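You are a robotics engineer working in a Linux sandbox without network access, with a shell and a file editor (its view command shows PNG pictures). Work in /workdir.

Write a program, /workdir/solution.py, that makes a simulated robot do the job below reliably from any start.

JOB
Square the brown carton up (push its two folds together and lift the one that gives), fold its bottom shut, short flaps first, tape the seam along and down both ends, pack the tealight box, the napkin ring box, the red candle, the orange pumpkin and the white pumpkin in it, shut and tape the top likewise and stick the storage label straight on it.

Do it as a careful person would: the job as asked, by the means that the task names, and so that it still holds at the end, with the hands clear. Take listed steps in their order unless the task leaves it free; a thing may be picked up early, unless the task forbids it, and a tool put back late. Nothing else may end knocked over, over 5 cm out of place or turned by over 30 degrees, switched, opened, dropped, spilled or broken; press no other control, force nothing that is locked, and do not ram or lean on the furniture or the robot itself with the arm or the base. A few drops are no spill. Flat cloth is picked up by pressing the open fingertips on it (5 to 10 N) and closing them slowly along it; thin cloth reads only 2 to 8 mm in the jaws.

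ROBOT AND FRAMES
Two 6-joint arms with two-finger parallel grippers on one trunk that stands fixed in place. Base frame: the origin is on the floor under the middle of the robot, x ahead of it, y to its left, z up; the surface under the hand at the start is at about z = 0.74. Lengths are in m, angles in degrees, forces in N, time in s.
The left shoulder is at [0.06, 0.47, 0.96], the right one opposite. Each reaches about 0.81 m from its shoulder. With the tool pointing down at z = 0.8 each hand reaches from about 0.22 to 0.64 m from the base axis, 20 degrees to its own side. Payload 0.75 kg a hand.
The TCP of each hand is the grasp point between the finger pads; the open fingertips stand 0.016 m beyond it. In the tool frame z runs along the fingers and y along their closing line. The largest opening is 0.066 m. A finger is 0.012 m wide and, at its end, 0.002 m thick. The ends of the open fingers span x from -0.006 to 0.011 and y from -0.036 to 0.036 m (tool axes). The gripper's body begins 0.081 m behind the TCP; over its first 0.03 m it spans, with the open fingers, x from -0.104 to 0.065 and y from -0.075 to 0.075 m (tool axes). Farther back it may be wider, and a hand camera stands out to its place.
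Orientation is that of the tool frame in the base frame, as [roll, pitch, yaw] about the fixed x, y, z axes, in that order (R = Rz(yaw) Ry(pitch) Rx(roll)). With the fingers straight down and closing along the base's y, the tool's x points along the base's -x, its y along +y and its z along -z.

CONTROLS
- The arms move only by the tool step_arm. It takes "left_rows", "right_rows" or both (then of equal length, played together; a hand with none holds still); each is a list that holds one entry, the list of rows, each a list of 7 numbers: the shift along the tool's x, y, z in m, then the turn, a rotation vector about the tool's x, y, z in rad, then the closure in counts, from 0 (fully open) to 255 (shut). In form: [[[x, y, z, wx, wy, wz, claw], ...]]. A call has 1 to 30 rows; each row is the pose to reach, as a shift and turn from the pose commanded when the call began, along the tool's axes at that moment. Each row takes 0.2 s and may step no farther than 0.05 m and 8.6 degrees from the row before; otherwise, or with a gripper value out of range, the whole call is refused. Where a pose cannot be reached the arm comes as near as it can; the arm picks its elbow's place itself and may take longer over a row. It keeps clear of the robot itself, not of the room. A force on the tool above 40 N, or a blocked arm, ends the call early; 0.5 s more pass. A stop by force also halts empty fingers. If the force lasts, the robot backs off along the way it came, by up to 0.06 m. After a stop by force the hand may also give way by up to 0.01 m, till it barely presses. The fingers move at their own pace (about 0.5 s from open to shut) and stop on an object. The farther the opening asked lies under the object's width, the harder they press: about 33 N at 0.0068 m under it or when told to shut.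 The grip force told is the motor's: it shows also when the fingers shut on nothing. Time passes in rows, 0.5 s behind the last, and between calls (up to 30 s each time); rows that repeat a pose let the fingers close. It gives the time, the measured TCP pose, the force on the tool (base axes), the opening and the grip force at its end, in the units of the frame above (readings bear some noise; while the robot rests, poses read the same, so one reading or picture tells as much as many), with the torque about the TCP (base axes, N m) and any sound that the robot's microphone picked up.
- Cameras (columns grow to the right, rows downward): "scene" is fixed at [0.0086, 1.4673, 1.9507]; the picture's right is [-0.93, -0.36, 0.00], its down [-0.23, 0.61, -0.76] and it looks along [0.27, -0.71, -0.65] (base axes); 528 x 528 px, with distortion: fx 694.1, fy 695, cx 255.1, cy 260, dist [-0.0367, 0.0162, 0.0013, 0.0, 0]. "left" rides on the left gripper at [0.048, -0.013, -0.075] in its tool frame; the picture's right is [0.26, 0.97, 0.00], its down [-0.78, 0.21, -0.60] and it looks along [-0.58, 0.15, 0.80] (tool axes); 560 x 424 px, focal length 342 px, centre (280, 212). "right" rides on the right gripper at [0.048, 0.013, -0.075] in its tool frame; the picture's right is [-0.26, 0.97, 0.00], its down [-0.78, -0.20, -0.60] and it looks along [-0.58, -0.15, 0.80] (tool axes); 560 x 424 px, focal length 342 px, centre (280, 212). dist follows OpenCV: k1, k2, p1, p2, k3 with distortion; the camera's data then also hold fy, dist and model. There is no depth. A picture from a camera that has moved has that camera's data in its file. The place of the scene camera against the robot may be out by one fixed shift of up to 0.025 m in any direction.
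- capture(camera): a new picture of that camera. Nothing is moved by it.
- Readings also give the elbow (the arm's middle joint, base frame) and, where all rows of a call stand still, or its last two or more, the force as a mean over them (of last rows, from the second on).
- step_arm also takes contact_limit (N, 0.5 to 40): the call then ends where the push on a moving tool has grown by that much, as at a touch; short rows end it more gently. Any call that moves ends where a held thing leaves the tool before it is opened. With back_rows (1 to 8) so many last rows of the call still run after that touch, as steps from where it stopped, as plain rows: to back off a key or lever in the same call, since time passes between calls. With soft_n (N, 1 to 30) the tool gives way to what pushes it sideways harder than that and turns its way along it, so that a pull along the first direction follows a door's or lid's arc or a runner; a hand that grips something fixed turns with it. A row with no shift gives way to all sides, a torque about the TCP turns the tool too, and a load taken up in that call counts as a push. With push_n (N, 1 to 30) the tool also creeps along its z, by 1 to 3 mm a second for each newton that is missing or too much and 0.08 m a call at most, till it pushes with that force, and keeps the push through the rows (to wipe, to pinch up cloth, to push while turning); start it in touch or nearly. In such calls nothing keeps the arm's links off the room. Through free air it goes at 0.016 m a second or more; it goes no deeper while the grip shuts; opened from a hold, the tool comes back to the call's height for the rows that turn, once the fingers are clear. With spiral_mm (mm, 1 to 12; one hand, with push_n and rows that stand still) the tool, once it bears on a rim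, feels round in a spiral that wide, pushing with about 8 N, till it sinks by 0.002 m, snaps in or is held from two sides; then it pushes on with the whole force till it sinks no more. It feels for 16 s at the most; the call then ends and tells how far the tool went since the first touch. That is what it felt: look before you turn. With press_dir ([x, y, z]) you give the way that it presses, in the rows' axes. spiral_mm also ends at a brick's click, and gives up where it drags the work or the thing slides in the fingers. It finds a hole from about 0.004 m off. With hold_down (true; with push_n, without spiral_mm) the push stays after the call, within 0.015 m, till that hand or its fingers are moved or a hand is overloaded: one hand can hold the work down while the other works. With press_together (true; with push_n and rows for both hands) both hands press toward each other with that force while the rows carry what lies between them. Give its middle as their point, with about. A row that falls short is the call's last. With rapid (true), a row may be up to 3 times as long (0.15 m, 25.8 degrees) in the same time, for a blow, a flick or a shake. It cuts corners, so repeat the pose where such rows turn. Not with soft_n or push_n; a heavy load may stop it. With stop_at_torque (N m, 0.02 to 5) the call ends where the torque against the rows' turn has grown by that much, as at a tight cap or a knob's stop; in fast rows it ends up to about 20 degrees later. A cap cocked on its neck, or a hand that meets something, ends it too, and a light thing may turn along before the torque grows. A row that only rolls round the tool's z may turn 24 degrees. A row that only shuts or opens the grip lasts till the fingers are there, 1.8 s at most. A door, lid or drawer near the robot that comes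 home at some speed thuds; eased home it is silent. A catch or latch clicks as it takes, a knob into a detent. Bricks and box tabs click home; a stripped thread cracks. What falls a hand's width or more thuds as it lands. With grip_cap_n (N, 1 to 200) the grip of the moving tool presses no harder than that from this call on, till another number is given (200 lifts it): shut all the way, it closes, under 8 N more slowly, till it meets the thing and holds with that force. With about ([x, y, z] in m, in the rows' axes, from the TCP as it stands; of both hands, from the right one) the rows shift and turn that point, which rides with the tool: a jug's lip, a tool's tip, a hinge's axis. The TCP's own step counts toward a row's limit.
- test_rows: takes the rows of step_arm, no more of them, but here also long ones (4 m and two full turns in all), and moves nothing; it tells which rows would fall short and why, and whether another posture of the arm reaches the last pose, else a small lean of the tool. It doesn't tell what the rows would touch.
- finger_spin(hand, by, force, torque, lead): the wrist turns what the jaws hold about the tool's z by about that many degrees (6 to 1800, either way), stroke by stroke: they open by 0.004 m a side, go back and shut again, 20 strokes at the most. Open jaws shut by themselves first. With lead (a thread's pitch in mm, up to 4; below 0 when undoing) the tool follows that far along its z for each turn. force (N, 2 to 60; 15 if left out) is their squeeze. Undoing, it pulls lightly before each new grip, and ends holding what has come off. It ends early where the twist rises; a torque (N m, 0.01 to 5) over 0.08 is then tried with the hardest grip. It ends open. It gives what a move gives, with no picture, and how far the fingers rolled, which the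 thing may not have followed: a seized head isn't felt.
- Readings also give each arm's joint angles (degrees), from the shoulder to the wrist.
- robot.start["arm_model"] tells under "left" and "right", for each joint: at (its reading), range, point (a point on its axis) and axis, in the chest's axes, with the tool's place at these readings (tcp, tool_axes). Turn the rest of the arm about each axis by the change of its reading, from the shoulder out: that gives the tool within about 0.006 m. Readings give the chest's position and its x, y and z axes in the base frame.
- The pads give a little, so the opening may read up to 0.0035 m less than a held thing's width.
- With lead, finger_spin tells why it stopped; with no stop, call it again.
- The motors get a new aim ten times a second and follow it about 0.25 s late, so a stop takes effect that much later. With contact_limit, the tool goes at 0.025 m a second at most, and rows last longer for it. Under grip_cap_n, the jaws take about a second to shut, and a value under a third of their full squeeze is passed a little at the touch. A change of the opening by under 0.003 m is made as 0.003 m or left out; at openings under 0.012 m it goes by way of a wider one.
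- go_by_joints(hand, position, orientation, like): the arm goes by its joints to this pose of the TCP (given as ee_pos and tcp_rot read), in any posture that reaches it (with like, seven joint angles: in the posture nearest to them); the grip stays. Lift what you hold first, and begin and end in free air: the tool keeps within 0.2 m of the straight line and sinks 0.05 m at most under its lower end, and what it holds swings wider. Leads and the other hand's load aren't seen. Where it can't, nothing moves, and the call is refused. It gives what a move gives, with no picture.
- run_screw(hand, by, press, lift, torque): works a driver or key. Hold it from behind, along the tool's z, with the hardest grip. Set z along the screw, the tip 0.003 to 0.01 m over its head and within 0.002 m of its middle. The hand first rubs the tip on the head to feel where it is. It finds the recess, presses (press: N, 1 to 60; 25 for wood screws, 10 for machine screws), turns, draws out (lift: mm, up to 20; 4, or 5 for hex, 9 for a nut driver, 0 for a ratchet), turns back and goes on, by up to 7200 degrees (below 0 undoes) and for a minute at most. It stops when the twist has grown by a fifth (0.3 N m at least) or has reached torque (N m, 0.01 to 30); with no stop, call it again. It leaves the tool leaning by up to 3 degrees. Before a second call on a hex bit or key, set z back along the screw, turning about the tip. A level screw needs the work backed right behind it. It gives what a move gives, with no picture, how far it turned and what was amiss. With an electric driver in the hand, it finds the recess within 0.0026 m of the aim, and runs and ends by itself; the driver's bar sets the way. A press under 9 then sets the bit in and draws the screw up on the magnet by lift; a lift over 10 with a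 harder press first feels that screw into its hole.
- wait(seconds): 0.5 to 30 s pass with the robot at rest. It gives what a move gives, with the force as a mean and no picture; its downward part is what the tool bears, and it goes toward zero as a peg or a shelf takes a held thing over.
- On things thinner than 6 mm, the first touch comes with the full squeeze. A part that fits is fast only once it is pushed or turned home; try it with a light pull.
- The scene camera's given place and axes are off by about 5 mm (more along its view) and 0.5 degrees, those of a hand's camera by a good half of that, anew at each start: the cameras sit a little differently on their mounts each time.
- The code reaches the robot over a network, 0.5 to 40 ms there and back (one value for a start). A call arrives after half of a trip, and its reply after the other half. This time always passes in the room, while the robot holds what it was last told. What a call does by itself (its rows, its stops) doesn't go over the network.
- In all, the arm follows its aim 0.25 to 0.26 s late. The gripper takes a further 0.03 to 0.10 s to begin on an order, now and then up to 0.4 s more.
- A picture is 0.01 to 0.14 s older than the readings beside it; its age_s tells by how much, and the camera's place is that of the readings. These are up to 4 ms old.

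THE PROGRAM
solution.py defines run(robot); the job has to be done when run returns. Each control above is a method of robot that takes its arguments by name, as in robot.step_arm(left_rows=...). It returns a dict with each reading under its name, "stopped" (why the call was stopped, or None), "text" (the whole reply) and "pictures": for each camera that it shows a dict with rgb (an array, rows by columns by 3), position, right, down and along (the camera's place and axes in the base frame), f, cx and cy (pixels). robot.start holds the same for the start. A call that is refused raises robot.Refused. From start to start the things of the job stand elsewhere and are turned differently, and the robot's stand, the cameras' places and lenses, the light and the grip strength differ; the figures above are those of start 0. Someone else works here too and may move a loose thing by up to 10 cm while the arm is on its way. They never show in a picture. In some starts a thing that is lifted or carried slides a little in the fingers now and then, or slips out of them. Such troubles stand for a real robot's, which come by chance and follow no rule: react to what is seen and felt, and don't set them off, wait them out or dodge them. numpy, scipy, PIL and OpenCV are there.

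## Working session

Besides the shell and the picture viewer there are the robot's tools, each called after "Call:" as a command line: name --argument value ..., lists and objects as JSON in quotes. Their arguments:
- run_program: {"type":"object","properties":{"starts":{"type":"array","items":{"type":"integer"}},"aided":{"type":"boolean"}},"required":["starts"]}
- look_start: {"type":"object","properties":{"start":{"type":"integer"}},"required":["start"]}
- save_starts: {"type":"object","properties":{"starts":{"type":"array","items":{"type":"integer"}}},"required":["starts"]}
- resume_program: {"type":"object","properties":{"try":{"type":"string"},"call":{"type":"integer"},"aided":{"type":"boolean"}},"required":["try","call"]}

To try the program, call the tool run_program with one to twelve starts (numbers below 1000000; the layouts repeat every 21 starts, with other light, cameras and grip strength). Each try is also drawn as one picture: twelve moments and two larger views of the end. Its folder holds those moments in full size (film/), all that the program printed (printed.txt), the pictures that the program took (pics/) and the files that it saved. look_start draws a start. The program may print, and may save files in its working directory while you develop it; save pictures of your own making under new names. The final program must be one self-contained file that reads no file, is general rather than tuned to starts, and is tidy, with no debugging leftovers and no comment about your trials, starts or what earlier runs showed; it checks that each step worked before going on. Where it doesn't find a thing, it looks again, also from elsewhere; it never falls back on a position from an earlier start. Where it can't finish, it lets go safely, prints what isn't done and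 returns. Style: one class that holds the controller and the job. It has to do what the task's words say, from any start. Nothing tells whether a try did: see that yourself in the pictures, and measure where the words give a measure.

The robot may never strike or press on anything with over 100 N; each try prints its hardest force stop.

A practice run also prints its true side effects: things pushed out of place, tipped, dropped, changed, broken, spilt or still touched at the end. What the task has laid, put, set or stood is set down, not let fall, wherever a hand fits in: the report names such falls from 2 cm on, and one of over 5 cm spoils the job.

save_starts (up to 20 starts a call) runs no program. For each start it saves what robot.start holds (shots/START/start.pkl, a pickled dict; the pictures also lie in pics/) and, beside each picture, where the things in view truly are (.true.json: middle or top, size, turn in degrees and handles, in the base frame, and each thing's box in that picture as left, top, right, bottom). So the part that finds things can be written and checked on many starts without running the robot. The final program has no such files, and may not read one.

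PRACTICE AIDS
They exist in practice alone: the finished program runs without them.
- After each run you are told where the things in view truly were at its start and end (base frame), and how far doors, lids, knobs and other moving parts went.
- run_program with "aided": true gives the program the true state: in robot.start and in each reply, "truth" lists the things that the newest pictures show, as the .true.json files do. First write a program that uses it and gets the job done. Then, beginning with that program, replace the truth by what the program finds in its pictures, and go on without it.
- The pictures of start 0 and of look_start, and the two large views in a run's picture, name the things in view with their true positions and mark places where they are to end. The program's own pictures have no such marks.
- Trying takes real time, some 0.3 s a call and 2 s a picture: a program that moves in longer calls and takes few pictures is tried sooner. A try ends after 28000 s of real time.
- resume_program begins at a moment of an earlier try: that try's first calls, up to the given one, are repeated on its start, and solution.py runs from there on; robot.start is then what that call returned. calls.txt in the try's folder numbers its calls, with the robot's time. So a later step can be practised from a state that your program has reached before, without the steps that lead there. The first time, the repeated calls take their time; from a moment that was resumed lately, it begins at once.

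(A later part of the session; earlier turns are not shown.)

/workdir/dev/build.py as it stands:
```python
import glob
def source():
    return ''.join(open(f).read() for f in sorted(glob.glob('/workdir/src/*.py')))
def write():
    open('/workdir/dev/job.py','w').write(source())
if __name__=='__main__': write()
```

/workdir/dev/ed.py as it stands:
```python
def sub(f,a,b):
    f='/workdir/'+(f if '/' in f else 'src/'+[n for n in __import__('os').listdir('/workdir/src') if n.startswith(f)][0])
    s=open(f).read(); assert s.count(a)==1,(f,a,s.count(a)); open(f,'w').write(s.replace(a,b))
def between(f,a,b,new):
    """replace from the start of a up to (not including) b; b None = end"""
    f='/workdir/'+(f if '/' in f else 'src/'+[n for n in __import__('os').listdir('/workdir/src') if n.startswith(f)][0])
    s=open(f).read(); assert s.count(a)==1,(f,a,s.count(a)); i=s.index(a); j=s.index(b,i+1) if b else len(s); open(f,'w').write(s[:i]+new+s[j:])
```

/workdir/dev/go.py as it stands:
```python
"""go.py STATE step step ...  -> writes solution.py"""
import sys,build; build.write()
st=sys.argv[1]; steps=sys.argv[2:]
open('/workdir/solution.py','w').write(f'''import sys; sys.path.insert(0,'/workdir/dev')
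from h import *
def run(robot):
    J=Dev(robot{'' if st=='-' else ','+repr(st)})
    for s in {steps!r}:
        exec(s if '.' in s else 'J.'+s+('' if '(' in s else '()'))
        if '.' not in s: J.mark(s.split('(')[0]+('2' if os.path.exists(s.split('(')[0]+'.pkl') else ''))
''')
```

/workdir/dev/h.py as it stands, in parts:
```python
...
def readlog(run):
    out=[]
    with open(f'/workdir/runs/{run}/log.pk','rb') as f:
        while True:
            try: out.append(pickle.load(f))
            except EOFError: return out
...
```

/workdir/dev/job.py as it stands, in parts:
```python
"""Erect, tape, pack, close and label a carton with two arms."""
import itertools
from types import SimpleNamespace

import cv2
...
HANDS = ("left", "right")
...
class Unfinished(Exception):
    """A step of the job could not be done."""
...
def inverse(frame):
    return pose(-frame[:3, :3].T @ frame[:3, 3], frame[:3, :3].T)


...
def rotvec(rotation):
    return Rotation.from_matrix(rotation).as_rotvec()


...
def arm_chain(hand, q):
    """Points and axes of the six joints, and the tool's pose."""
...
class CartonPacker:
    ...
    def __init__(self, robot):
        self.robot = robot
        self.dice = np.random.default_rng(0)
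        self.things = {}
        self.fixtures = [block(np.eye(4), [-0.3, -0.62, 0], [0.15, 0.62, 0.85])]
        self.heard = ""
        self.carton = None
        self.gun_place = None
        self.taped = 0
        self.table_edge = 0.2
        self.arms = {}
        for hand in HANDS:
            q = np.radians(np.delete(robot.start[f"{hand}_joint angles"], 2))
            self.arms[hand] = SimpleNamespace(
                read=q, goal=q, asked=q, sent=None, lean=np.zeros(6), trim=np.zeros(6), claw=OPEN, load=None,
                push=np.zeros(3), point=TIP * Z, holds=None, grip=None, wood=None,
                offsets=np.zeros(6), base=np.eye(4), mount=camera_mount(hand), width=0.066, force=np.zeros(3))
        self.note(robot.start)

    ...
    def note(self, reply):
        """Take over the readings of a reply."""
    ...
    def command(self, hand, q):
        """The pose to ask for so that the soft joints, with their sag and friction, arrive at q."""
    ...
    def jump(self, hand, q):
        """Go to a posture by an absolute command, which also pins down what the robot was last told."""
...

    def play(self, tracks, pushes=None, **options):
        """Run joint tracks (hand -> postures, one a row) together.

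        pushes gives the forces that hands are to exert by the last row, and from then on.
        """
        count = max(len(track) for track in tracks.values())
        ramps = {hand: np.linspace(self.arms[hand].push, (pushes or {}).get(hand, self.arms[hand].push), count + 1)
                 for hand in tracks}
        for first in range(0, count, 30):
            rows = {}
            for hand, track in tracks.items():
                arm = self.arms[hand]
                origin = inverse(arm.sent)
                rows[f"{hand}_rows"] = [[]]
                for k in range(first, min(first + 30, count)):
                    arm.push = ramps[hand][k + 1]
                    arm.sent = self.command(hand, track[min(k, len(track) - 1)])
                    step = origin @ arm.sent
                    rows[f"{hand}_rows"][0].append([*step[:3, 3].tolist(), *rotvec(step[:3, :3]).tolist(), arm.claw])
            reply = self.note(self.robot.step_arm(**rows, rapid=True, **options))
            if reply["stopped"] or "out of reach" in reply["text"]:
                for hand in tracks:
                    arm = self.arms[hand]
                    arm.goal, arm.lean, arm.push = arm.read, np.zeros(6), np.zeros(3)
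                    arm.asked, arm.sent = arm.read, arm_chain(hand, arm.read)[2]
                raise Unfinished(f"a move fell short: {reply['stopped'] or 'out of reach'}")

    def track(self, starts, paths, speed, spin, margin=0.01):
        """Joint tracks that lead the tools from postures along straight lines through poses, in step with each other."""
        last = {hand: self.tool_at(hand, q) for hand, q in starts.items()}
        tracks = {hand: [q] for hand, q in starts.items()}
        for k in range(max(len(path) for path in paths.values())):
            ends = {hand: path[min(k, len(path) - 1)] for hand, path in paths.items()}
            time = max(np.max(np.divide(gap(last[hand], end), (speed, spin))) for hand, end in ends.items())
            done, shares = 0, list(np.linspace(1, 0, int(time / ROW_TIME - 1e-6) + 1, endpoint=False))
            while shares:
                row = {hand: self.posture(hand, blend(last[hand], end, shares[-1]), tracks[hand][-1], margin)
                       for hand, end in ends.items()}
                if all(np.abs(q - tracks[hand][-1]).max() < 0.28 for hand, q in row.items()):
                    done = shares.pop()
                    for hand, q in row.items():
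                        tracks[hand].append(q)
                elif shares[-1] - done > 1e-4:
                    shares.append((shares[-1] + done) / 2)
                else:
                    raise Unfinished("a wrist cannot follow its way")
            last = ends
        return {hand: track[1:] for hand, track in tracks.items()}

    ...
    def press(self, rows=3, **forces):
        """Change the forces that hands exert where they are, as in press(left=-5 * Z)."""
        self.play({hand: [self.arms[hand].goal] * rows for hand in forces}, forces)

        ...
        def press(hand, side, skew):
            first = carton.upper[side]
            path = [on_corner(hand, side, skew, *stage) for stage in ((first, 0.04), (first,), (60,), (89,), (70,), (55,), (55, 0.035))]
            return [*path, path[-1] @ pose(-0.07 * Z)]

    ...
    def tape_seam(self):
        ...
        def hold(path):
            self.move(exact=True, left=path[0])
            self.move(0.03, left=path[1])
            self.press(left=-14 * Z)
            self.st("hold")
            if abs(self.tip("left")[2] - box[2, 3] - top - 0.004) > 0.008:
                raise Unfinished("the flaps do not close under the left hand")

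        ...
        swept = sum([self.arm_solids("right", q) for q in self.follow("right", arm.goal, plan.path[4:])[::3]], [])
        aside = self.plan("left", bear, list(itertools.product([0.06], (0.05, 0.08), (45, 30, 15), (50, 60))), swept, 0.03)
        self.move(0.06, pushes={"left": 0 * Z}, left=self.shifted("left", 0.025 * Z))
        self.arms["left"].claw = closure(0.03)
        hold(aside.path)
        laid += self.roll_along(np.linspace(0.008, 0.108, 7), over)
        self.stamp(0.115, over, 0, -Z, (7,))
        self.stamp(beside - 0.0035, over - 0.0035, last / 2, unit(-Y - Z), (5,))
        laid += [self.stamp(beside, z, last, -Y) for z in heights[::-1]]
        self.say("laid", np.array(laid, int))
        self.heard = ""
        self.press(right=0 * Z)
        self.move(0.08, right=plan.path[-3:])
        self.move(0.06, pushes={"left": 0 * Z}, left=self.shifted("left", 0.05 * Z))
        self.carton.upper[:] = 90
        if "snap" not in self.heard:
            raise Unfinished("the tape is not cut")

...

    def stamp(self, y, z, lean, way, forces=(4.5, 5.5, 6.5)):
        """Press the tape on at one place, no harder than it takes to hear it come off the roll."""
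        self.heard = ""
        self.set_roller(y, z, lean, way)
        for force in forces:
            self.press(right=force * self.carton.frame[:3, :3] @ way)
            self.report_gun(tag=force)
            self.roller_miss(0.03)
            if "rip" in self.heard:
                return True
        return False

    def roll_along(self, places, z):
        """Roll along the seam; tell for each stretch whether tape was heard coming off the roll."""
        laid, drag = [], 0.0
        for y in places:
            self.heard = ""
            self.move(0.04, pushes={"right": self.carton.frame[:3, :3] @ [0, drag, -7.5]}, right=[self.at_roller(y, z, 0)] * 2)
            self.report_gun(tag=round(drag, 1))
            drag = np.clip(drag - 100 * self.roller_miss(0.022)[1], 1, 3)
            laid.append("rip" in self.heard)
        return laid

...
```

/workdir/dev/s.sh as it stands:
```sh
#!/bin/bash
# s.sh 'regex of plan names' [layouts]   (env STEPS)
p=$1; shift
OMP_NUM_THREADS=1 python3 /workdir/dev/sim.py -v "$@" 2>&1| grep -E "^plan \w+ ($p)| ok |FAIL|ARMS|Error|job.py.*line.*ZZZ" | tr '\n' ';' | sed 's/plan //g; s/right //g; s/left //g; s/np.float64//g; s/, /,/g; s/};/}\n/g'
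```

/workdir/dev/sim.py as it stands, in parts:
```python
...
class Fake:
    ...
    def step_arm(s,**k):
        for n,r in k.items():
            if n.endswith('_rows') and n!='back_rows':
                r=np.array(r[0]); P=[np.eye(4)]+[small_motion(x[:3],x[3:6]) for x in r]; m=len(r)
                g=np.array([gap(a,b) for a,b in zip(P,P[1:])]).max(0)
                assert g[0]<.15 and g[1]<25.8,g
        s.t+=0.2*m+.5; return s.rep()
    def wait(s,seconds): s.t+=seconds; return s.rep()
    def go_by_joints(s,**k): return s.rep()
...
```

```bash
cd /workdir && cat src/20_calib.py src/30_see.py
```

```text
    # ---------------------------------------------------------------- cameras and calibration

    def look(self, hand):
        """A picture from a hand's camera, with the camera's true pose."""
        shot = self.robot.capture(camera=hand)["pictures"][hand]
        arm = self.arms[hand]
        told = pose(shot["position"], aim(shot["along"], shot["down"])) @ inverse(camera_mount(hand))
        q = nearest_posture(hand, told, arm.read)[0]
        view = SimpleNamespace(hand=hand, q=q if np.abs(q - arm.read).max() < 0.03 else arm.read,
                               rgb=np.asarray(shot["rgb"], np.uint8), f=shot["f"], tints=None,
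                               centre=np.array([shot["cx"], shot["cy"]]) - 0.5)
        view.frame = self.tool_at(hand, view.q) @ arm.mount
        view.clear = self.past_arms(view, self.tool_at(hand, view.q), arm.width, self.arm_solids(OTHER[hand])[:9])
        return view

    @staticmethod
    def past_arms(view, tool, width, solids):
        """The part of a hand's picture that its own fingers and some solids leave free."""
        fingers = finger_points(width)
        bodies = [apply(tool, fingers[side * fingers[:, 1] >= 0]) for side in (-1, 1)]
        bodies += [apply(frame, block_points(-half, half, 0.05)) for frame, half in solids]
        covered = np.zeros(view.rgb.shape[:2], np.uint8)
        for pixels, depth in [project(view, points) for points in bodies]:
            if (depth > 0.012).any():
                cv2.fillConvexPoly(covered, cv2.convexHull(pixels[depth > 0.012].astype(np.int32)), 1)
        return cv2.dilate(covered, np.ones((19, 19))) == 0

    def spots(self, view):
        """Rays to the distinct spots of a view and their looks, both as pictured and as if seen from above."""
        sift = cv2.SIFT_create(700, contrastThreshold=0.01, enable_precise_upscale=True)
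        above, places = self.top_view([view], pose([0.55, 0.0, TABLE + 0.03]), (0.4, 0.65), 0.001)
        rays, looks = [], []
        for picture, clear in ((np.log(view.rgb + 6.0), view.clear), (above, above[..., 0] > 1)):
            grey = np.clip(130 + 70 * (picture.mean(-1) - picture[clear].mean()), 0, 255).astype(np.uint8)
            keys, marks = sift.detectAndCompute(grey, cv2.erode(clear.astype(np.uint8), np.ones((13, 13))))
            if keys:
                pixels = np.array([key.pt for key in keys])
                if picture is above:
                    pixels = project(view, places[0, 0] + 0.001 * pixels @ [X, Y])[0]
                rays.append(sight(view, pixels))
                looks.append(np.sqrt(marks / marks.sum(1, keepdims=True)))
        return np.vstack(rays), np.vstack(looks)

    @staticmethod
    def tie_points(views, spots, slack):
        """Pairs of rays to the same spot from two views: (first view, second view, first ray, second ray)."""
        ties = []
        for i, j in itertools.combinations(range(len(views)), 2):
            base = views[j].frame[:3, 3] - views[i].frame[:3, 3]
            a, b = spots[i][0] @ views[i].frame[:3, :3].T, spots[j][0] @ views[j].frame[:3, :3].T
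            cosine = a @ b.T
            depth = ((a @ base)[:, None] - cosine * (b @ base)) / (1.000001 - cosine ** 2)
            height = views[i].frame[2, 3] + depth * a[:, 2:] - TABLE
            possible = (np.abs(np.cross(unit(base), a) @ b.T) < slack) & (np.abs(height - 0.11) < 0.13 + slack)
            unlike = np.where(possible, np.sqrt(np.maximum(2 - 2 * spots[i][1] @ spots[j][1].T, 0)), 1)
            best = unlike.argmin(1)
            rival = np.where(b[best] @ b.T < 0.9999, unlike, 1).min(1)
            sure = (unlike.min(1) < np.minimum(0.75 * rival, 0.33)) & (unlike.argmin(0)[best] == np.arange(len(best)))
            ties += [(i, j, spots[i][0][k], spots[j][0][best[k]]) for k in np.flatnonzero(sure)]
        return [np.array(column) for column in zip(*ties)]

    def set_calibration(self, values):
        for hand, v in zip(HANDS, values.reshape(2, -1)):
            arm = self.arms[hand]
            arm.offsets = v[:6]
            arm.mount = pose(v[6:9]) @ camera_mount(hand) @ small_motion(np.zeros(3), v[9:12])
            arm.base = pose(SHOULDER[hand]) @ small_motion(v[12:15], [v[15], v[16], 0]) @ pose(-SHOULDER[hand])

    def calibrate(self, views):
        """Fit joint offsets and camera mounts so that all views agree on the spots that they share."""
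        spots = [self.spots(view) for view in views]
        spread = np.tile(np.r_[np.radians([0.7, 0.4, 0.4, 3, 3, 3]), [0.002] * 3, np.radians([0.25] * 3),
                               [0.003] * 3, np.radians([0.2] * 2)], 2)

        def frames_at(x):
            self.set_calibration(x * spread)
            for view in views:
                view.frame = self.tool_at(view.hand, view.q) @ self.arms[view.hand].mount
            return np.array([view.frame for view in views])

        def misses(x):
            frames = frames_at(x)
            a = np.einsum("nij,nj->ni", frames[first, :3, :3], ray_a)
            b = np.einsum("nij,nj->ni", frames[second, :3, :3], ray_b)
            base = unit(frames[second, :3, 3] - frames[first, :3, 3])
            scale = np.sqrt(2 - (a * base).sum(1) ** 2 - (b * base).sum(1) ** 2)
            return (np.cross(a, b) * base).sum(1) / scale * views[0].f

        x = np.zeros(len(spread))
        for slack, widths in ((0.17, np.geomspace(30, 1, 14)), (0.015, np.geomspace(2, 0.6, 6))):
            frames_at(x)
            first, second, ray_a, ray_b = self.tie_points(views, spots, slack)
            for width in widths:
                x, self.cov = robust_step(misses, x, width)
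        miss = misses(x)
        self.say("calibration", len(miss), (np.abs(miss) < 1).sum(), np.median(np.abs(miss))); self.cal = x, spread
        return (np.abs(miss) < 1).mean() > 0.5

    def survey(self):
        """Look over the table with both hands, in postures that bring out the errors of all joints."""
        views = []
        for hand in HANDS:
            self.jump(hand, np.radians(SURVEY[0]))
        for postures in zip(SURVEY, SURVEY[:1] + SURVEY[:0:-1]):
            self.swing(**{hand: [np.radians(q)] for hand, q in zip(HANDS, postures)})
            self.pause(0.5)
            views += [self.look(hand) for hand in HANDS]
        if not self.calibrate(views):
            raise Unfinished("the arms could not be calibrated")
        return views


    # ---------------------------------------------------------------- finding things

    @staticmethod
    def top_view(views, frame, half, step, layer=None):
        """What the views show on a frame's xy plane, averaged: rows along y, columns along x.

        It is their log colour, or else a layer, such as how much each pixel is of a kind of colour.
        """
        xs, ys = np.meshgrid(np.arange(-half[0], half[0] + step / 2, step), np.arange(-half[1], half[1] + step / 2, step))
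        points = apply(frame, np.stack([xs, ys, np.zeros_like(xs)], -1))
        total, weights = 0, 1e-9
        for view in views:
            pixels, depth = project(view, points)
            pixels = np.clip(pixels, -9, 2000).astype(np.float32)
            inside = np.minimum(cv2.distanceTransform(np.pad(view.clear, 1).astype(np.uint8), cv2.DIST_L2, 3), 30)
            rays = points - view.frame[:3, 3]
            sharpness = np.abs(rays @ frame[:3, 2]) / np.linalg.norm(rays, axis=-1) ** 2
            weight = (cv2.remap(inside[1:-1, 1:-1], pixels, None, cv2.INTER_LINEAR) * (depth > 0) * sharpness ** 4)[..., None]
            values = (layer(view) if layer else np.log(view.rgb + 6.0)).astype(np.float32)
            total = total + weight * np.atleast_3d(cv2.remap(values, pixels, None, cv2.INTER_LINEAR, borderMode=cv2.BORDER_REPLICATE))
            weights = weights + weight
        return (total / weights).astype(np.float32), points

    def balance_colours(self, views):
        """Note how each camera renders the table, against which all colours are judged."""
        for hand, arm in self.arms.items():
            above = self.top_view([view for view in views if view.hand == hand], pose([0.5, 0, TABLE]), (0.2, 0.5), 0.004)[0]
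            arm.wood = np.median(above[above[..., 0] > 1], axis=0)

    def tint(self, view, *colours):
        """How surely each pixel has one of these colours."""
        if view.tints is None:
            red, green, blue = np.moveaxis(np.log(cv2.GaussianBlur(view.rgb + 6.0, (0, 0), 0.7)) - self.arms[view.hand].wood, -1, 0)
            fits = {}
            for name, samples in COLOURS.items():
                distance = [(red - green - r) ** 2 + (blue - green - b) ** 2 + (green - np.clip(green, dark, light)) ** 2
                            for r, b, dark, light in samples]
                fits[name] = np.exp(-np.min(distance, axis=0) / 0.015) + 1e-30
            total = sum(fits.values())
            view.tints = {name: (fit / total).astype(np.float32) for name, fit in fits.items()}
        return sum(view.tints[colour] for colour in colours)

    def spot(self, name, views, near=None, within=0.13):
        """Roughly where a thing lies: where the view from above best matches its coloured parts."""
        parts = SHAPES[name]
        level = TABLE + REST_HEIGHT[name]
        frame, half = (pose([0.52, 0, level]), (0.4, 0.68)) if near is None else (pose([*near[:2, 3], level]), (within + 0.2,) * 2)
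        step, size = 0.003, int(max(np.abs(points).max() for _, points in parts) / 0.003) + 16
        layers = {}
        for colours in {colours for colours, _ in parts}:
            layers[colours], places = self.top_view(views, frame, half, step, lambda view: self.tint(view, *colours))
        allowed = places[..., 0] > self.table_edge - 0.03
        for other, place in self.things.items():
            if other != name:
                middle = apply(place, SHAPES[other][-1][1].mean(0))
                allowed &= np.linalg.norm((places - middle)[..., :2], axis=-1) > (0.03 if other in ITEMS else 0.08)
        if name in ITEMS:
            allowed &= np.linalg.norm(places - SHOULDER["left"], axis=-1) < 0.86
        if near is not None:
            allowed &= np.linalg.norm(places - frame[:3, 3], axis=-1) < within
        best = (-np.inf, None)
        for yaw in [0] if name in ROUND else range(-90, 90, 5):
            score = 0
            for colours, layer in layers.items():
                shape = np.zeros((2 * size + 1,) * 2, np.float32)
                for points in [points for wanted, points in parts if wanted == colours]:
                    outline = (points @ turn(Z, -yaw))[:, :2] / step + size
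                    cv2.fillConvexPoly(shape, cv2.convexHull(np.round(outline).astype(np.int32)), 1)
                rim = cv2.dilate(shape, np.ones((17, 17))) - cv2.dilate(shape, np.ones((3, 3)))
                score = score + cv2.filter2D(layer, -1, shape / shape.sum() - (1 + (colours == ("white",))) * rim / rim.sum())
            score = np.where(allowed, score, -1)
            if score.max() > best[0]:
                best = (score.max(), pose(places[np.unravel_index(score.argmax(), score.shape)], turn(Z, yaw)))
        return best[1], best[0]

    def edge_profiles(self, view, pixels, normals, colours):
        """How clearly an edge crosses each of the short lines that run through pixels along their normals."""
        lines = (pixels[:, None] + np.arange(-SEARCH, SEARCH + 1)[:, None] * normals[:, None]).astype(np.float32)

        def read(layer, aside=0):
            shift = (aside * normals[:, None, ::-1] * [1, -1]).astype(np.float32)
            return cv2.remap(layer.astype(np.float32), lines + shift, None, cv2.INTER_LINEAR)

        picture = np.log(cv2.GaussianBlur(view.rgb + 15.0, (0, 0), 0.8))
        slopes = np.array([np.gradient(read(picture, aside), axis=1) for aside in (-4, -2, 0, 2, 4)])
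        slope = np.linalg.norm(slopes.mean(0), axis=-1)
        strength = np.tanh(np.maximum(slope - np.linalg.norm(slopes.std(0), axis=-1) - 0.006, 0) / 0.04)
        strength *= slope >= ndimage.maximum_filter1d(slope, 3)
        if colours:
            tint = read(self.tint(view, *colours))
            strength *= 0.3 + 0.7 * np.clip(np.roll(tint, 3, axis=1) - np.roll(tint, -3, axis=1), 0, 1)
        return strength, read(cv2.erode(np.pad(view.clear[1:-1, 1:-1], 1).astype(np.uint8), np.ones((9, 9)))) > 0.99

    def fit_edges(self, views, vertices, outlines, spread):
        """Values, expected within their spread of zero, that lay a model's edges on the edges in the views.

        vertices(values) gives the model's points, outlines(view, values) its edges in a view.
        Also tells what share of the edges was found.
        """
        free = np.diag(spread)[np.array(spread) > 0]
        x = np.zeros(len(free))
        for scale in (1.0, 0.5, 0.2):
            moved = np.array([vertices((x + step) @ free) for step in np.vstack([0 * x, 0.01 * np.eye(len(x))])])
            found = []
            for view in views:
                for lines, shares, colours in outlines(view, x @ free):
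                    start, way = moved[:, lines[:, 0]], moved[:, lines[:, 1]] - moved[:, lines[:, 0]]
                    pixels, depth = project(view, start + shares * way)
                    ahead = project(view, start[0] + (shares + 0.01) * way[0])[0]
                    normals = unit((ahead - pixels[0])[:, ::-1] * [1, -1] + 1e-9)
                    inside = (depth[0] > 0.05) & (np.abs(pixels[0] - view.centre) < view.centre).all(1)
                    if inside.any():
                        found.append((((pixels[1:] - pixels[0]) * normals).sum(-1).T[inside] / 0.01,
                                      *self.edge_profiles(view, pixels[0, inside], normals[inside], colours)))
            if not found:
                return x @ free, 0.0
            slopes, strength, clear = map(np.vstack, zip(*found))
            rows, mean, scatter = np.arange(len(slopes)), 0 * x, np.eye(len(x)) * scale ** 2
            for blur in np.geomspace(1 + 5 * scale, 1.2, 9):
                reach = np.arange(-int(2.5 * blur), int(2.5 * blur) + 1)
                nearby = np.max([np.roll(strength, k, axis=1) * np.exp(-0.5 * (k / blur) ** 2) for k in reach], axis=0)
                nearby = np.where(clear, nearby, 0.3)
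                nearby[:, [0, -1]] = 0
                trials = self.dice.multivariate_normal(mean, scatter, 700)
                at = np.clip(np.round(trials @ slopes.T).astype(int) + SEARCH, 0, 2 * SEARCH)
                best = np.argsort(((x + trials) ** 2).sum(1) * 0.002 - nearby[rows, at].mean(1))[:30]
                mean, scatter = trials[best].mean(0), 1.3 * np.cov(trials[best].T) + 0.05 * scatter
            x = x + mean
        seen = clear[rows, at[best[0]]]
        return x @ free, nearby[rows, at[best[0]]][seen].sum() / (seen.sum() + 5)

    def fit_thing(self, name, views, frame, spread=(0.006, 0.006, 0.0015, 0, 0, 0.08)):
        """Shift and turn a thing's frame till its outline fits the views; also tell how well it does."""
        def placed(values):
            return frame @ small_motion(values[:3], values[3:] * (name not in ROUND))

        def vertices(values):
            return apply(placed(values), np.vstack([points for _, points in SHAPES[name]]))

        def outlines(view, values):
            first, points = 0, vertices(values)
            for colours, part in SHAPES[name]:
                pixels = project(view, points[first:first + len(part)])[0].astype(np.float32)
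                ring = first + cv2.convexHull(pixels, returnPoints=False)[:, 0]
                first += len(part)
                yield *along_lines(points, np.column_stack([ring, np.roll(ring, -1)]), 0.004), colours

        values, quality = self.fit_edges(views, vertices, outlines, spread)
        return placed(values), quality

    def fit_carton(self, views, carton, shift=0.012, yaw=4, skew=3, flaps=5):
        """Adjust a state of the carton to the views, by about these amounts; also tell how well it fits."""
        def changed(values):
            frame = pose(carton.frame[:3, 3] + values[:3], turn(Z, values[3]) @ carton.frame[:3, :3])
            return carton_at(frame, carton.skew + values[4], carton.upper + values[5:], carton.lower)

        def vertices(values):
            return np.vstack([apply(frame, corners(-half, half)) for frame, half in carton_solids(changed(values))])

        def outlines(view, values):
            points = vertices(values)
            lines, shares = along_lines(points, np.vstack([BLOCK_EDGES + k for k in range(0, len(points), 8)]), 0.012)
            spots = points[lines[:, 0]] * (1 - shares) + points[lines[:, 1]] * shares
            shown = ~hidden(view.frame[:3, 3], spots, carton_solids(changed(values)))
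            yield lines[shown], shares[shown], None

        values, quality = self.fit_edges(views, vertices, outlines, [shift, shift, 0.002, yaw, skew, *np.ones(4) * flaps])
        return changed(values), quality

    def find_table_edge(self, views):
        """The x at which the table begins."""
        wood, places = self.top_view(views, pose([0.28, 0, TABLE]), (0.14, 0.55), 0.003, lambda view: self.tint(view, "wood"))
        share = wood[..., 0].mean(0)
        return places[0, np.cumsum(share - 0.55).argmin(), 0]

    def spot_flat_carton(self, views):
        """Roughly the frame of the flat carton's lower long wall, by its outline and the slots between its flaps."""
        picture, places = self.top_view(views, pose([0.45, 0.0, TABLE + 0.012]), (0.38, 0.56), 0.002)
        picture = cv2.GaussianBlur(picture, (0, 0), 0.8)
        slopes = np.stack([cv2.Sobel(picture, -1, 1, 0), cv2.Sobel(picture, -1, 0, 1)], -1)
        xs, ys = np.meshgrid(*[np.arange(-0.29, 0.291, 0.002)] * 2)
        best = (-np.inf, None)
        for yaw in range(-40, 41):
            axes = turn(Z, yaw)[:2, :2]
            x, y = np.moveaxis(np.stack([xs, ys], -1) @ axes, -1, 0)
            x, y = np.abs(x), y - 0.085
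            ends = (np.abs(x - 0.14) < 0.004) & (np.abs(y + 0.085) < 0.205)
            folds = (x < 0.14) & ((np.abs(np.abs(y + 0.085) - 0.205) < 0.004) | (np.abs(y + 0.05) < 0.006) & (x > 0.055))
            score = sum(cv2.filter2D(np.tanh(np.linalg.norm(slopes @ axis, axis=-1) / 0.4), -1, lines.astype(float))
                        for axis, lines in zip(axes.T, (ends, folds)))
            if score.max() > best[0]:
                place = places[np.unravel_index(score.argmax(), score.shape)]
                best = (score.max(), pose([*place[:2], TABLE], turn(Z, yaw)) @ pose([0, 0.085, 0]))
        return best[1]
```

```bash
cd /workdir && cat runs/055_start13/printed.txt | tail -40; tail -12 runs/055_start13/calls.txt | cut -c1-250
```

```text
resumed 174 297.4 297.4
[174 297s] plan right show (-0.17,) 50
[182 314s] gun fit q0.42 [ -5.  -1. -10.] [ 1.8  0.3 -0.6]
[182 314s]  [  12 -164  153] true [  11 -169  146] sw [1 1] C [-1 -2  0] w21.8 
[188 324s] carton q0.55 err [1. 3. 2.] y0.2 skew -2.6 [52. 87. 54. 88.]
[188 324s]  bbf=52.1 fbf=53.3 lbf=88.9 rbf=88.9 rw=87.7 C(302 -69 881 y-60 t90)
[188 324s] plan right roll (-40, 60) 50
[189 327s] plan left bear (0, 0.06, 90, 40) 50
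[193 335s] hold bbf=90.3 fbf=90.3 lbf=90.0 rbf=90.0 rw=87.7 C(301 -67 883 y-60 t90) |l e0,1,1 F-4.4,6.5,20 w65.3 |r e1,1,-2 F-3.2,-2.4,1 w21.8
[201 342s] learn [   0 -128   29] true [  -2 -140   21] sw [1 1] C [-1  1  1] w21.8 
[209 350s] 4.5 [   1 -135   10] true [  -1 -136    4] sw [1 1] C [-1  1  1] w21.8 rip
[213 354s] 4.5 [   0 -134   21] true [   0 -135   14] sw [1 2] C [-2  1  1] w21.8 
[214 356s] 5.5 [   0 -131   21] true [  -1 -135   10] sw [1 3] C [-1  1  1] w22.1 
[215 357s] 6.5 [  -1 -127   21] true [  -2 -137    3] sw [1 6] C [-1  1  1] w22.7 
[222] !! step_arm stopped in row 2 (left hand): the force on the tool passed its limit at 40 N (the readings are from after the stop); the commanded pose is now the measured one []
Traceback (most recent call last):
  File "solution.py", line 6, in run
    exec(s if '.' in s else 'J.'+s+('' if '(' in s else '()'))
    ~~~~^^^^^^^^^^^^^^^^^^^^^^^^^^^^^^^^^^^^^^^^^^^^^^^^^^^^^^
  File "<string>", line 1, in <module>
  File "/workdir/dev/job.py", line 1483, in tape_seam
    laid = [self.stamp(-beside, z, first, Y) for z in heights]
            ~~~~~~~~~~^^^^^^^^^^^^^^^^^^^^^^
  File "/workdir/dev/job.py", line 1529, in stamp
    self.set_roller(y, z, lean, way)
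    ~~~~~~~~~~~~~~~^^^^^^^^^^^^^^^^^
  File "/workdir/dev/job.py", line 1518, in set_roller
    self.move(0.02, pushes={"right": 2 * way}, right=self.at_roller(y, z, lean))
    ~~~~~~~~~^^^^^^^^^^^^^^^^^^^^^^^^^^^^^^^^^^^^^^^^^^^^^^^^^^^^^^^^^^^^^^^^^^^
  File "/workdir/dev/job.py", line 536, in move
    self.play(self.track({hand: self.arms[hand].goal for hand in paths}, paths, speed, spin), pushes)
    ~~~~~~~~~^^^^^^^^^^^^^^^^^^^^^^^^^^^^^^^^^^^^^^^^^^^^^^^^^^^^^^^^^^^^^^^^^^^^^^^^^^^^^^^^^^^^^^^^
  File "/workdir/dev/job.py", line 509, in play
    raise Unfinished(f"a move fell short: {reply['stopped'] or 'out of reach'}")
job.Unfinished: a move fell short: stopped in row 2 (left hand): the force on the tool passed its limit at 40 N (the readings are from after the stop); the commanded pose is now the measured one
211 352.2 s step_arm
212 353.2 s step_arm
213 354.3 s step_arm
214 355.5 s step_arm
215 356.6 s step_arm
216 357.3 s step_arm
217 358.0 s step_arm
218 358.8 s step_arm
219 359.5 s step_arm
220 360.4 s step_arm
221 361.1 s step_arm
222 362.2 s step_arm
```

```bash
cd /workdir && python3 - <<'E'
import sys; sys.path.insert(0,'dev')
from h import *
L=readlog('055_start13')
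for e in L:
    n,t,sent,read,goal,push,F,M,w=e['left']
    if n>=189: print(n,round(t,1),F.round(1),round(np.linalg.norm(F),1),M.round(2),np.degrees(read-goal).round(2),e['right'][6].round(1))
E
```

```text
189 327.4 [ 1.1 -0.2 -2.9] 3.1 [ 0.09  0.11 -0.05] [ 0.24  0.15 -0.19 -0.   -0.29  0.01] [-0.3 -0.5 -1.3]
190 329.9 [-3.4  5.1 -1.8] 6.4 [-0.14 -0.03  0.03] [ 0.12  0.   -0.01 -0.29 -0.1   0.54] [-0.4 -0.3 -1.7]
191 330.6 [-3.4  5.1 -1.9] 6.4 [-0.17 -0.03  0.08] [ 0.12  0.14 -0.17 -0.32 -0.01  0.1 ] [-0.5 -0.2 -1.5]
192 333.6 [0.2 0.2 8.6] 8.6 [ 0.08  0.08 -0.1 ] [-0.02 -0.6  -0.47  0.55 -0.26 -0.65] [-0.3  0.5 -1.3]
193 334.8 [ 3.9 -6.2 22.4] 23.6 [-0.39 -0.14 -0.1 ] [-0.07 -0.16 -0.13  0.06  0.52  0.08] [-0.1  0.1 -1.4]
194 335.5 [ 4.  -6.1 20.8] 22.0 [-0.37 -0.16 -0.06] [-0.05 -0.2  -0.09  0.04  0.5   0.1 ] [-0.2  0.2 -0.8]
195 336.2 [ 3.3 -6.1 21.4] 22.5 [-0.4  -0.11 -0.08] [-0.05 -0.2  -0.09  0.04  0.5   0.1 ] [ 5.4  2.2 -4.3]
196 336.9 [ 4.6 -6.5 21.8] 23.2 [-0.37 -0.14 -0.06] [-0.05 -0.2  -0.09  0.04  0.5   0.1 ] [ 5.   2.7 -6.6]
197 337.6 [ 4.2 -6.2 21.7] 23.0 [-0.39 -0.13 -0.06] [-0.06 -0.21 -0.07  0.06  0.49  0.08] [ 3.5  3.5 -7.1]
198 338.4 [ 4.3 -6.7 20.8] 22.3 [-0.3  -0.13 -0.11] [-0.07 -0.18 -0.15  0.02  0.65  0.13] [-4.  -3.4 -3.3]
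199 339.1 [ 4.6 -6.3 21.7] 23.1 [-0.36 -0.12 -0.05] [-0.07 -0.18 -0.15  0.02  0.65  0.13] [-2.5 -3.6 -2.7]
200 340.4 [ 3.8 -4.5 21. ] 21.8 [-0.32 -0.14  0.  ] [-0.05 -0.19 -0.14  0.    0.64  0.15] [-2.8 -4.7 -3.9]
201 341.5 [ 3.5 -5.  21.8] 22.6 [-0.34 -0.18 -0.02] [-0.06 -0.21 -0.13  0.01  0.66  0.14] [-1.3 -3.9 -5.4]
202 342.4 [ 3.5 -5.6 21.6] 22.6 [-0.31 -0.14 -0.03] [-0.06 -0.21 -0.13  0.01  0.66  0.14] [ 4.   3.6 -5. ]
203 343.1 [ 3.8 -5.2 21.9] 22.8 [-0.32 -0.16 -0.04] [-0.06 -0.21 -0.13  0.01  0.66  0.14] [ 3.4  3.3 -6.6]
204 346.2 [ 4.  -4.9 21.1] 22.0 [-0.29 -0.14 -0.07] [-0.06 -0.21 -0.13  0.01  0.66  0.14] [-3.7 -1.6 -1.5]
205 347.0 [ 3.7 -5.9 20.4] 21.6 [-0.32 -0.2  -0.01] [-0.06 -0.21 -0.12  0.02  0.64  0.13] [-4.6 -1.1 -3.4]
206 347.7 [ 4.5 -5.6 21.3] 22.5 [-0.34 -0.18  0.02] [-0.06 -0.21 -0.12  0.02  0.64  0.13] [-2.9 -1.6 -2. ]
207 348.4 [ 3.5 -6.3 21.1] 22.3 [-0.36 -0.2   0.  ] [-0.06 -0.21 -0.12  0.02  0.64  0.13] [ 0.4 -0.2 -1.5]
208 349.3 [ 3.  -4.8 22.1] 22.8 [-0.28 -0.16  0.04] [-0.05 -0.22 -0.1   0.    0.63  0.16] [ 5.9 -1.3 -8.2]
209 350.4 [ 2.6 -3.2 23.4] 23.8 [-0.28 -0.17  0.04] [-0.01 -0.2  -0.17 -0.24  0.76  0.5 ] [ 7.4 -3.6 -8.1]
210 351.3 [ 3.6 -5.4 21.4] 22.4 [-0.21 -0.1  -0.05] [-0.01 -0.2  -0.17 -0.24  0.76  0.5 ] [-3.6 -1.  -3.6]
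211 352.2 [ 3.8 -6.  22.5] 23.6 [-0.18 -0.14 -0.03] [ 0.   -0.21 -0.15 -0.25  0.75  0.52] [ 0.8  0.  -9.6]
212 353.2 [ 2.8 -4.6 21.8] 22.5 [-0.27 -0.2  -0.01] [ 0.   -0.21 -0.15 -0.25  0.75  0.52] [ 7.6 -0.4 -7.8]
213 354.3 [ 3.1 -3.1 23.6] 24.0 [-0.25 -0.14  0.01] [-0.01 -0.23 -0.13 -0.24  0.75  0.5 ] [ 8.9 -4.2 -7.1]
214 355.5 [ 0.7 -1.6 22.9] 23.0 [-0.24 -0.16  0.  ] [-0.1  -0.24 -0.22 -0.13  0.93  0.3 ] [ 8.4 -5.3 -8.2]
215 356.6 [ 1.1 -2.6 23.5] 23.7 [-0.24 -0.22 -0.01] [-0.1  -0.24 -0.22 -0.13  0.93  0.3 ] [ 7.1 -5.5 -7.3]
216 357.3 [ 2.8 -3.9 22.4] 22.9 [-0.14 -0.13 -0.02] [ 0.   -0.24 -0.22 -0.13  0.93  0.3 ] [-4.  -2.1 -2.7]
217 358.0 [ 2.1 -5.2 21.7] 22.4 [-0.18 -0.15 -0.03] [ 0.   -0.24 -0.22 -0.13  0.93  0.3 ] [-0.6 -1.2 -1.5]
218 358.8 [ 2.3 -4.3 21.6] 22.1 [-0.18 -0.13 -0.02] [ 0.   -0.24 -0.22 -0.13  0.93  0.3 ] [ 1.7  1.4 -6. ]
219 359.5 [ 2.4 -4.4 21.2] 21.8 [-0.19 -0.13 -0.04] [ 0.   -0.24 -0.22 -0.13  0.93  0.3 ] [ 2.7  1.2 -8.4]
220 360.4 [ 1.6 -5.5 20.9] 21.7 [-0.22 -0.14 -0.02] [ 0.   -0.24 -0.22 -0.13  0.93  0.3 ] [  1.8   1.2 -10.2]
221 361.1 [ 2.3 -5.3 21.5] 22.3 [-0.21 -0.18 -0.02] [ 0.   -0.24 -0.22 -0.13  0.93  0.3 ] [  0.9   0.3 -10.7]
222 362.2 [-1.7  2.3  5.5] 6.2 [ 0.17 -0.02 -0.01] [-0.03 -0.33 -0.14 -0.22  0.6   0.2 ] [-0.6 -0.4 -2.7]
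```

```bash
cd /workdir && cat > solution.py <<'E'
import sys; sys.path.insert(0,'/workdir/dev')
from h import *
def run(robot):
    L=readlog('055_start13')
    for e in L[-3:]: print([(e[h][2][:3,3].round(4),arm_chain(h,e[h][3])[2][:3,3].round(4)) for h in HANDS])
    def p(t,r): print(t,r['time'],r['left_ee_pos'],r['left_force'],r['right_ee_pos'],r['right_tcp_rot'],r.get('stopped'))
    p('start',robot.start); print(robot.start['text'][:400])
    p('wait',robot.wait(seconds=1))
    p('zero',robot.step_arm(left_rows=[[[0,0,0,0,0,0,0]]*3],right_rows=[[[0,0,0,0,0,0,255]]*3]))
    r=robot.wait(seconds=1); p('wait',r)
    for h in HANDS:
        p('jump',robot.go_by_joints(hand=h,position=robot.start[h+'_ee_pos'],orientation=robot.start[h+'_tcp_rot'],like=robot.start[h+'_joint angles']))
E
```

```text
(no output)
```

Call:
resume_program --try "055_start13" --call 222

```text
start 13: the program ran to its end; ended at 368 s after 5 calls; force stops 1, the hardest at 40 N; side effects: decor carton back bottom is still touched; decor carton front bottom is still touched; tape gun is still touched; picture: runs/056_start13/film.png
truly, at the start (base frame, m): brown carton middle [0.391, 0.14, 0.742], turned -94.0 degrees; tealight box middle [0.391, 0.502, 0.758], turned -53.0 degrees; brown carton inside top [0.342, 0.143, 0.828], turned -94.0 degrees; napkin ring box middle [0.628, 0.128, 0.76], turned 115.0 degrees; red candle middle [0.603, 0.229, 0.761], turned -4.0 degrees; orange pumpkin middle [0.509, 0.358, 0.762], turned 2.0 degrees; white pumpkin middle [0.293, 0.501, 0.762], turned -118.0 degrees; storage label middle [0.649, -0.373, 0.815], turned -125.0 degrees; brown carton back wall middle [0.379, -0.03, 0.752], turned to 178.0 degrees (shut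 90.0, open 0.0); brown carton back bottom flap middle [0.281, -0.023, 0.752], turned to 0.0 degrees (shut 90.0, open 0.0); brown carton back top flap middle [0.478, -0.037, 0.752], turned to 0.0 degrees (shut 90.0, open 0.0); brown carton front bottom flap middle [0.293, 0.147, 0.742], turned to 0.0 degrees (shut 90.0, open 0.0); brown carton left wall middle [0.394, 0.175, 0.749], turned to 2.0 degrees (shut 90.0, open 0.0); brown carton left bottom flap middle [0.299, 0.181, 0.749], turned to 0.0 degrees (shut 90.0, open 0.0); brown carton front top flap middle [0.49, 0.133, 0.742], turned to 0.0 degrees (shut 90.0, open 0.0); brown carton left top flap middle [0.488, 0.168, 0.749], turned to 0.0 degrees (shut 90.0, open 0.0)
truly, at the end (base frame, m): brown carton middle [0.3, -0.065, 0.881], turned -60.0 degrees; tealight box middle [0.391, 0.502, 0.758], turned -53.0 degrees; napkin ring box middle [0.628, 0.128, 0.76], turned 115.0 degrees; red candle middle [0.603, 0.229, 0.761], turned -4.0 degrees; orange pumpkin middle [0.509, 0.358, 0.762], turned 2.0 degrees; white pumpkin middle [0.293, 0.501, 0.762], turned -118.0 degrees; storage label middle [0.649, -0.373, 0.815], turned -125.0 degrees; brown carton left bottom flap middle [0.335, 0.043, 0.933], turned to 89.7 degrees (shut 90.0, open 0.0); red tape gun middle [0.505, -0.252, 0.977], turned 123.0 degrees; brown carton front bottom flap middle [0.337, -0.044, 0.939], turned to 88.1 degrees (shut 90.0, open 0.0); brown carton back bottom flap middle [0.416, -0.005, 0.939], turned to 88.0 degrees (shut 90.0, open 0.0); brown carton left wall middle [0.315, 0.081, 0.881], turned to 87.8 degrees (shut 90.0, open 0.0); brown carton back wall middle [0.453, 0.017, 0.881], turned to 92.2 degrees (shut 90.0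, open 0.0); brown carton right bottom flap middle [0.417, -0.091, 0.933], turned to 89.7 degrees (shut 90.0, open 0.0); brown carton left top flap middle [0.315, 0.081, 0.787], turned to -0.1 degrees (shut 90.0, open 0.0); brown carton right wall middle [0.438, -0.129, 0.881], turned to 87.8 degrees (shut 90.0, open 0.0)
truly, parts that move: brown carton back wall turns from 90 (shut) to 0 (open) degrees: 178 at the start, 92.2 to 178 on the way, 92.2 at the end; brown carton back bottom flap turns from 90 (shut) to 0 (open) degrees: 0 at the start, 0 to 90.3 on the way, 88 at the end; brown carton back top flap turns from 90 (shut) to 0 (open) degrees: 0 at the start, 0 to 0 on the way, 0 at the end; brown carton front bottom flap turns from 90 (shut) to 0 (open) degrees: 0 at the start, 0 to 90.3 on the way, 88.1 at the end; brown carton left wall turns from 90 (shut) to 0 (open) degrees: 2 at the start, 2 to 87.8 on the way, 87.8 at the end; brown carton left bottom flap turns from 90 (shut) to 0 (open) degrees: 0 at the start, 0 to 90 on the way, 89.7 at the end; brown carton front top flap turns from 90 (shut) to 0 (open) degrees: 0 at the start, 0 to 0 on the way, 0 at the end; brown carton left top flap turns from 90 (shut) to 0 (open) degrees: 0 at the start, -0.1 to 0 on the way, -0.1 at the end
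[(array([0.341 , 0.0519, 0.9336]), array([0.3486, 0.0418, 0.9616])), (array([ 0.498 , -0.266 ,  1.0562]), array([ 0.497 , -0.2653,  1.0295]))]
[(array([0.341 , 0.0519, 0.9336]), array([0.3486, 0.0418, 0.9616])), (array([ 0.4977, -0.2666,  1.0601]), array([ 0.4961, -0.2656,  1.0341]))]
[(array([0.341 , 0.0519, 0.9336]), array([0.3494, 0.0418, 0.9625])), (array([ 0.4867, -0.2521,  1.0547]), array([ 0.4918, -0.2579,  1.0317]))]
start 362.2 [0.3493, 0.0416, 0.9624] [-2.3, 1.8, 5.1] [0.4919, -0.2579, 1.0318] [88.6, 51.1, 124.0] stopped in row 2 (left hand): the force on the tool passed its limit at 40 N (the readings are from after the stop); the commanded pose is now the measured one
time: 362.2
left_ee_pos: [0.3493, 0.0416, 0.9624]
left_tcp_rot: [-171.9, 39.4, 131.6]
left_force: [-2.3, 1.8, 5.1]
left_moment: [0.13, 0.01, -0.05]
left_width: 0.0657
left_finger_force: 0.1
left_joint angles: [54.3, 11.3, 0.0, 103.8, 10.1, 25.4, -4.7]
left_elbow: [0.128, 0.375, 1.2418]
right_ee_pos: [0.4919, -0.2579, 1.0318]
right_tcp_rot: [88.6, 51.1, 124.0]
right_force: [-0.8, 0.6, -2.5]
right_m
wait 363.7 [0.3494, 0.0416, 0.9626] [-1.5, 2.0, 3.5] [0.4918, -0.2579, 1.0317] [88.6, 51.1, 124.0] None
zero 364.8 [0.3494, 0.0416, 0.9626] [-2.4, 1.7, 3.7] [0.4918, -0.2579, 1.0317] [88.6, 51.1, 124.0] None
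wait 366.3 [0.3494, 0.0416, 0.9626] [-1.6, 3.3, 3.4] [0.4919, -0.2579, 1.0317] [88.6, 51.1, 124.0] None
jump 367.0 [0.3493, 0.0415, 0.9626] [-0.6, 2.1, 7.0] [0.4919, -0.258, 1.0317] [88.6, 51.1, 124.0] None
jump 367.8 [0.3493, 0.0415, 0.9626] [-1.6, 2.1, 6.9] [0.491, -0.2584, 1.0238] [90.6, 51.3, 125.5] None
```

```bash
cd /workdir
python3 - <<'E'
import sys; sys.path.insert(0,'dev')
from ed import *
sub('00','import itertools\n','import itertools\nimport re\n')
sub('10','''        arm = self.arms[hand]
        arm.trim = np.zeros(6)
        asked = self.command(hand, q)
''','''        arm = self.arms[hand]
        asked = self.command(hand, q)
''')
sub('10','        self.taped = 0\n','')
between('10','    def play(self','    def track(self','''    def play(self, tracks, pushes=None, jolts=2, **options):
        """Run joint tracks (hand -> postures, one a row) together.

        pushes gives the forces that hands are to exert by the last row, and from then on.
        jolts is how often the move is taken up again after a stop by force at a hand that pushes on purpose.
        """
        count = max(len(track) for track in tracks.values())
        ramps = {hand: np.linspace(arm.push, (pushes or {}).get(hand, arm.push), count + 1)[1:] for hand, arm in self.arms.items()}
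        steps = {hand: np.pad(tracks.get(hand, [arm.goal]), ((0, count), (0, 0)), "edge")[:count] for hand, arm in self.arms.items()}
        for first in range(0, count, 30):
            rows = {f"{hand}_rows": [self.rows(hand, steps[hand][first:first + 30], ramps[hand][first:])] for hand in tracks}
            reply = self.note(self.robot.step_arm(**rows, rapid=True, **options))
            if reply["stopped"] or "out of reach" in reply["text"]:
                self.relax()
                jolt = re.search(r"row (\\d+) \\((left|right) hand\\): the force", reply["stopped"] or "")
                if not (jolts and jolt and ramps[jolt[2]].any()):
                    raise Unfinished(f"a move fell short: {reply['stopped'] or 'out of reach'}")
                row = first + int(jolt[1]) - 1
                self.play({hand: np.linspace(arm.goal, steps[hand][row], 5) for hand, arm in self.arms.items()},
                          {hand: ramps[hand][row] * (0.8 if hand == jolt[2] else 1) for hand in HANDS}, jolts - 1)
                return self.play({hand: steps[hand][row:] for hand in tracks}, pushes, jolts - 1, **options)

    def rows(self, hand, track, pushes):
        """The rows that lead a hand along a track while it exerts these forces."""
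        arm, rows = self.arms[hand], []
        origin = inverse(arm.sent)
        for q, arm.push in zip(track, pushes):
            arm.sent = self.command(hand, q)
            step = origin @ arm.sent
            rows.append([*step[:3, 3].tolist(), *rotvec(step[:3, :3]).tolist(), arm.claw])
        return rows

    def relax(self):
        """Let both hands stay where they are, without pushing."""
        for hand, arm in self.arms.items():
            arm.goal, arm.lean, arm.push = arm.read, np.zeros(6), np.zeros(3)
            self.jump(hand, arm.read)

''')
sub('50','self.press(left=-14 * Z)','self.press(left=-10 * Z)')
sub('50','''        laid = [self.stamp(-beside, z, first, Y) for z in heights]
''','''        laid = self.stamp_wall(-beside, heights, first)
''')
sub('50','''        laid += [self.stamp(beside, z, last, -Y) for z in heights[::-1]]
''','''        laid += self.stamp_wall(beside, heights[::-1], last)
''')
sub('50','def stamp(self, y, z, lean, way, forces=(4.5, 5.5, 6.5)):','def stamp(self, y, z, lean, way, forces):')
sub('50','''    def roll_along(self''','''    def stamp_wall(self, y, heights, lean):
        """Press the tape on an end wall place by place, for rolling there would pry the gun from the pads."""
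        laid = [False]
        for z in heights:
            laid.append(self.stamp(y, z, lean, -np.sign(y) * Y, (4.8,) if laid[-1] else (4.8, 5.6, 6.4)))
        return laid[1:]

    def roll_along(self''')
E
python3 dev/build.py; STEPS='square_up;stand_up;fold_short_flaps;fold_long_flaps;tape_seam;return_gun' dev/s.sh 'roll|bear' 13 5
python3 dev/go.py 054_start13/fetch_gun tape_seam return_gun "J.view_of('right',apply(J.carton.frame,[0,-.12,.04]),0,35,.25)" "J.view_of('left',apply(J.carton.frame,[0,.1,.04]),0,35,.25)"
```

```text
roll (-40,50) 50;bear (0,0.06,90,40) 50;bear (0.06,0.05,45,50) 15;13 ok t=343 calls=193 cpu=9 {'wp': '0.38,-0.02,30'}
roll (-40,60) 50;bear (0,0.06,90,40) 50;bear (0.06,0.05,45,50) 15;5 ok t=355 calls=202 cpu=9 {'wp': '0.39,-0.04,30'}
```

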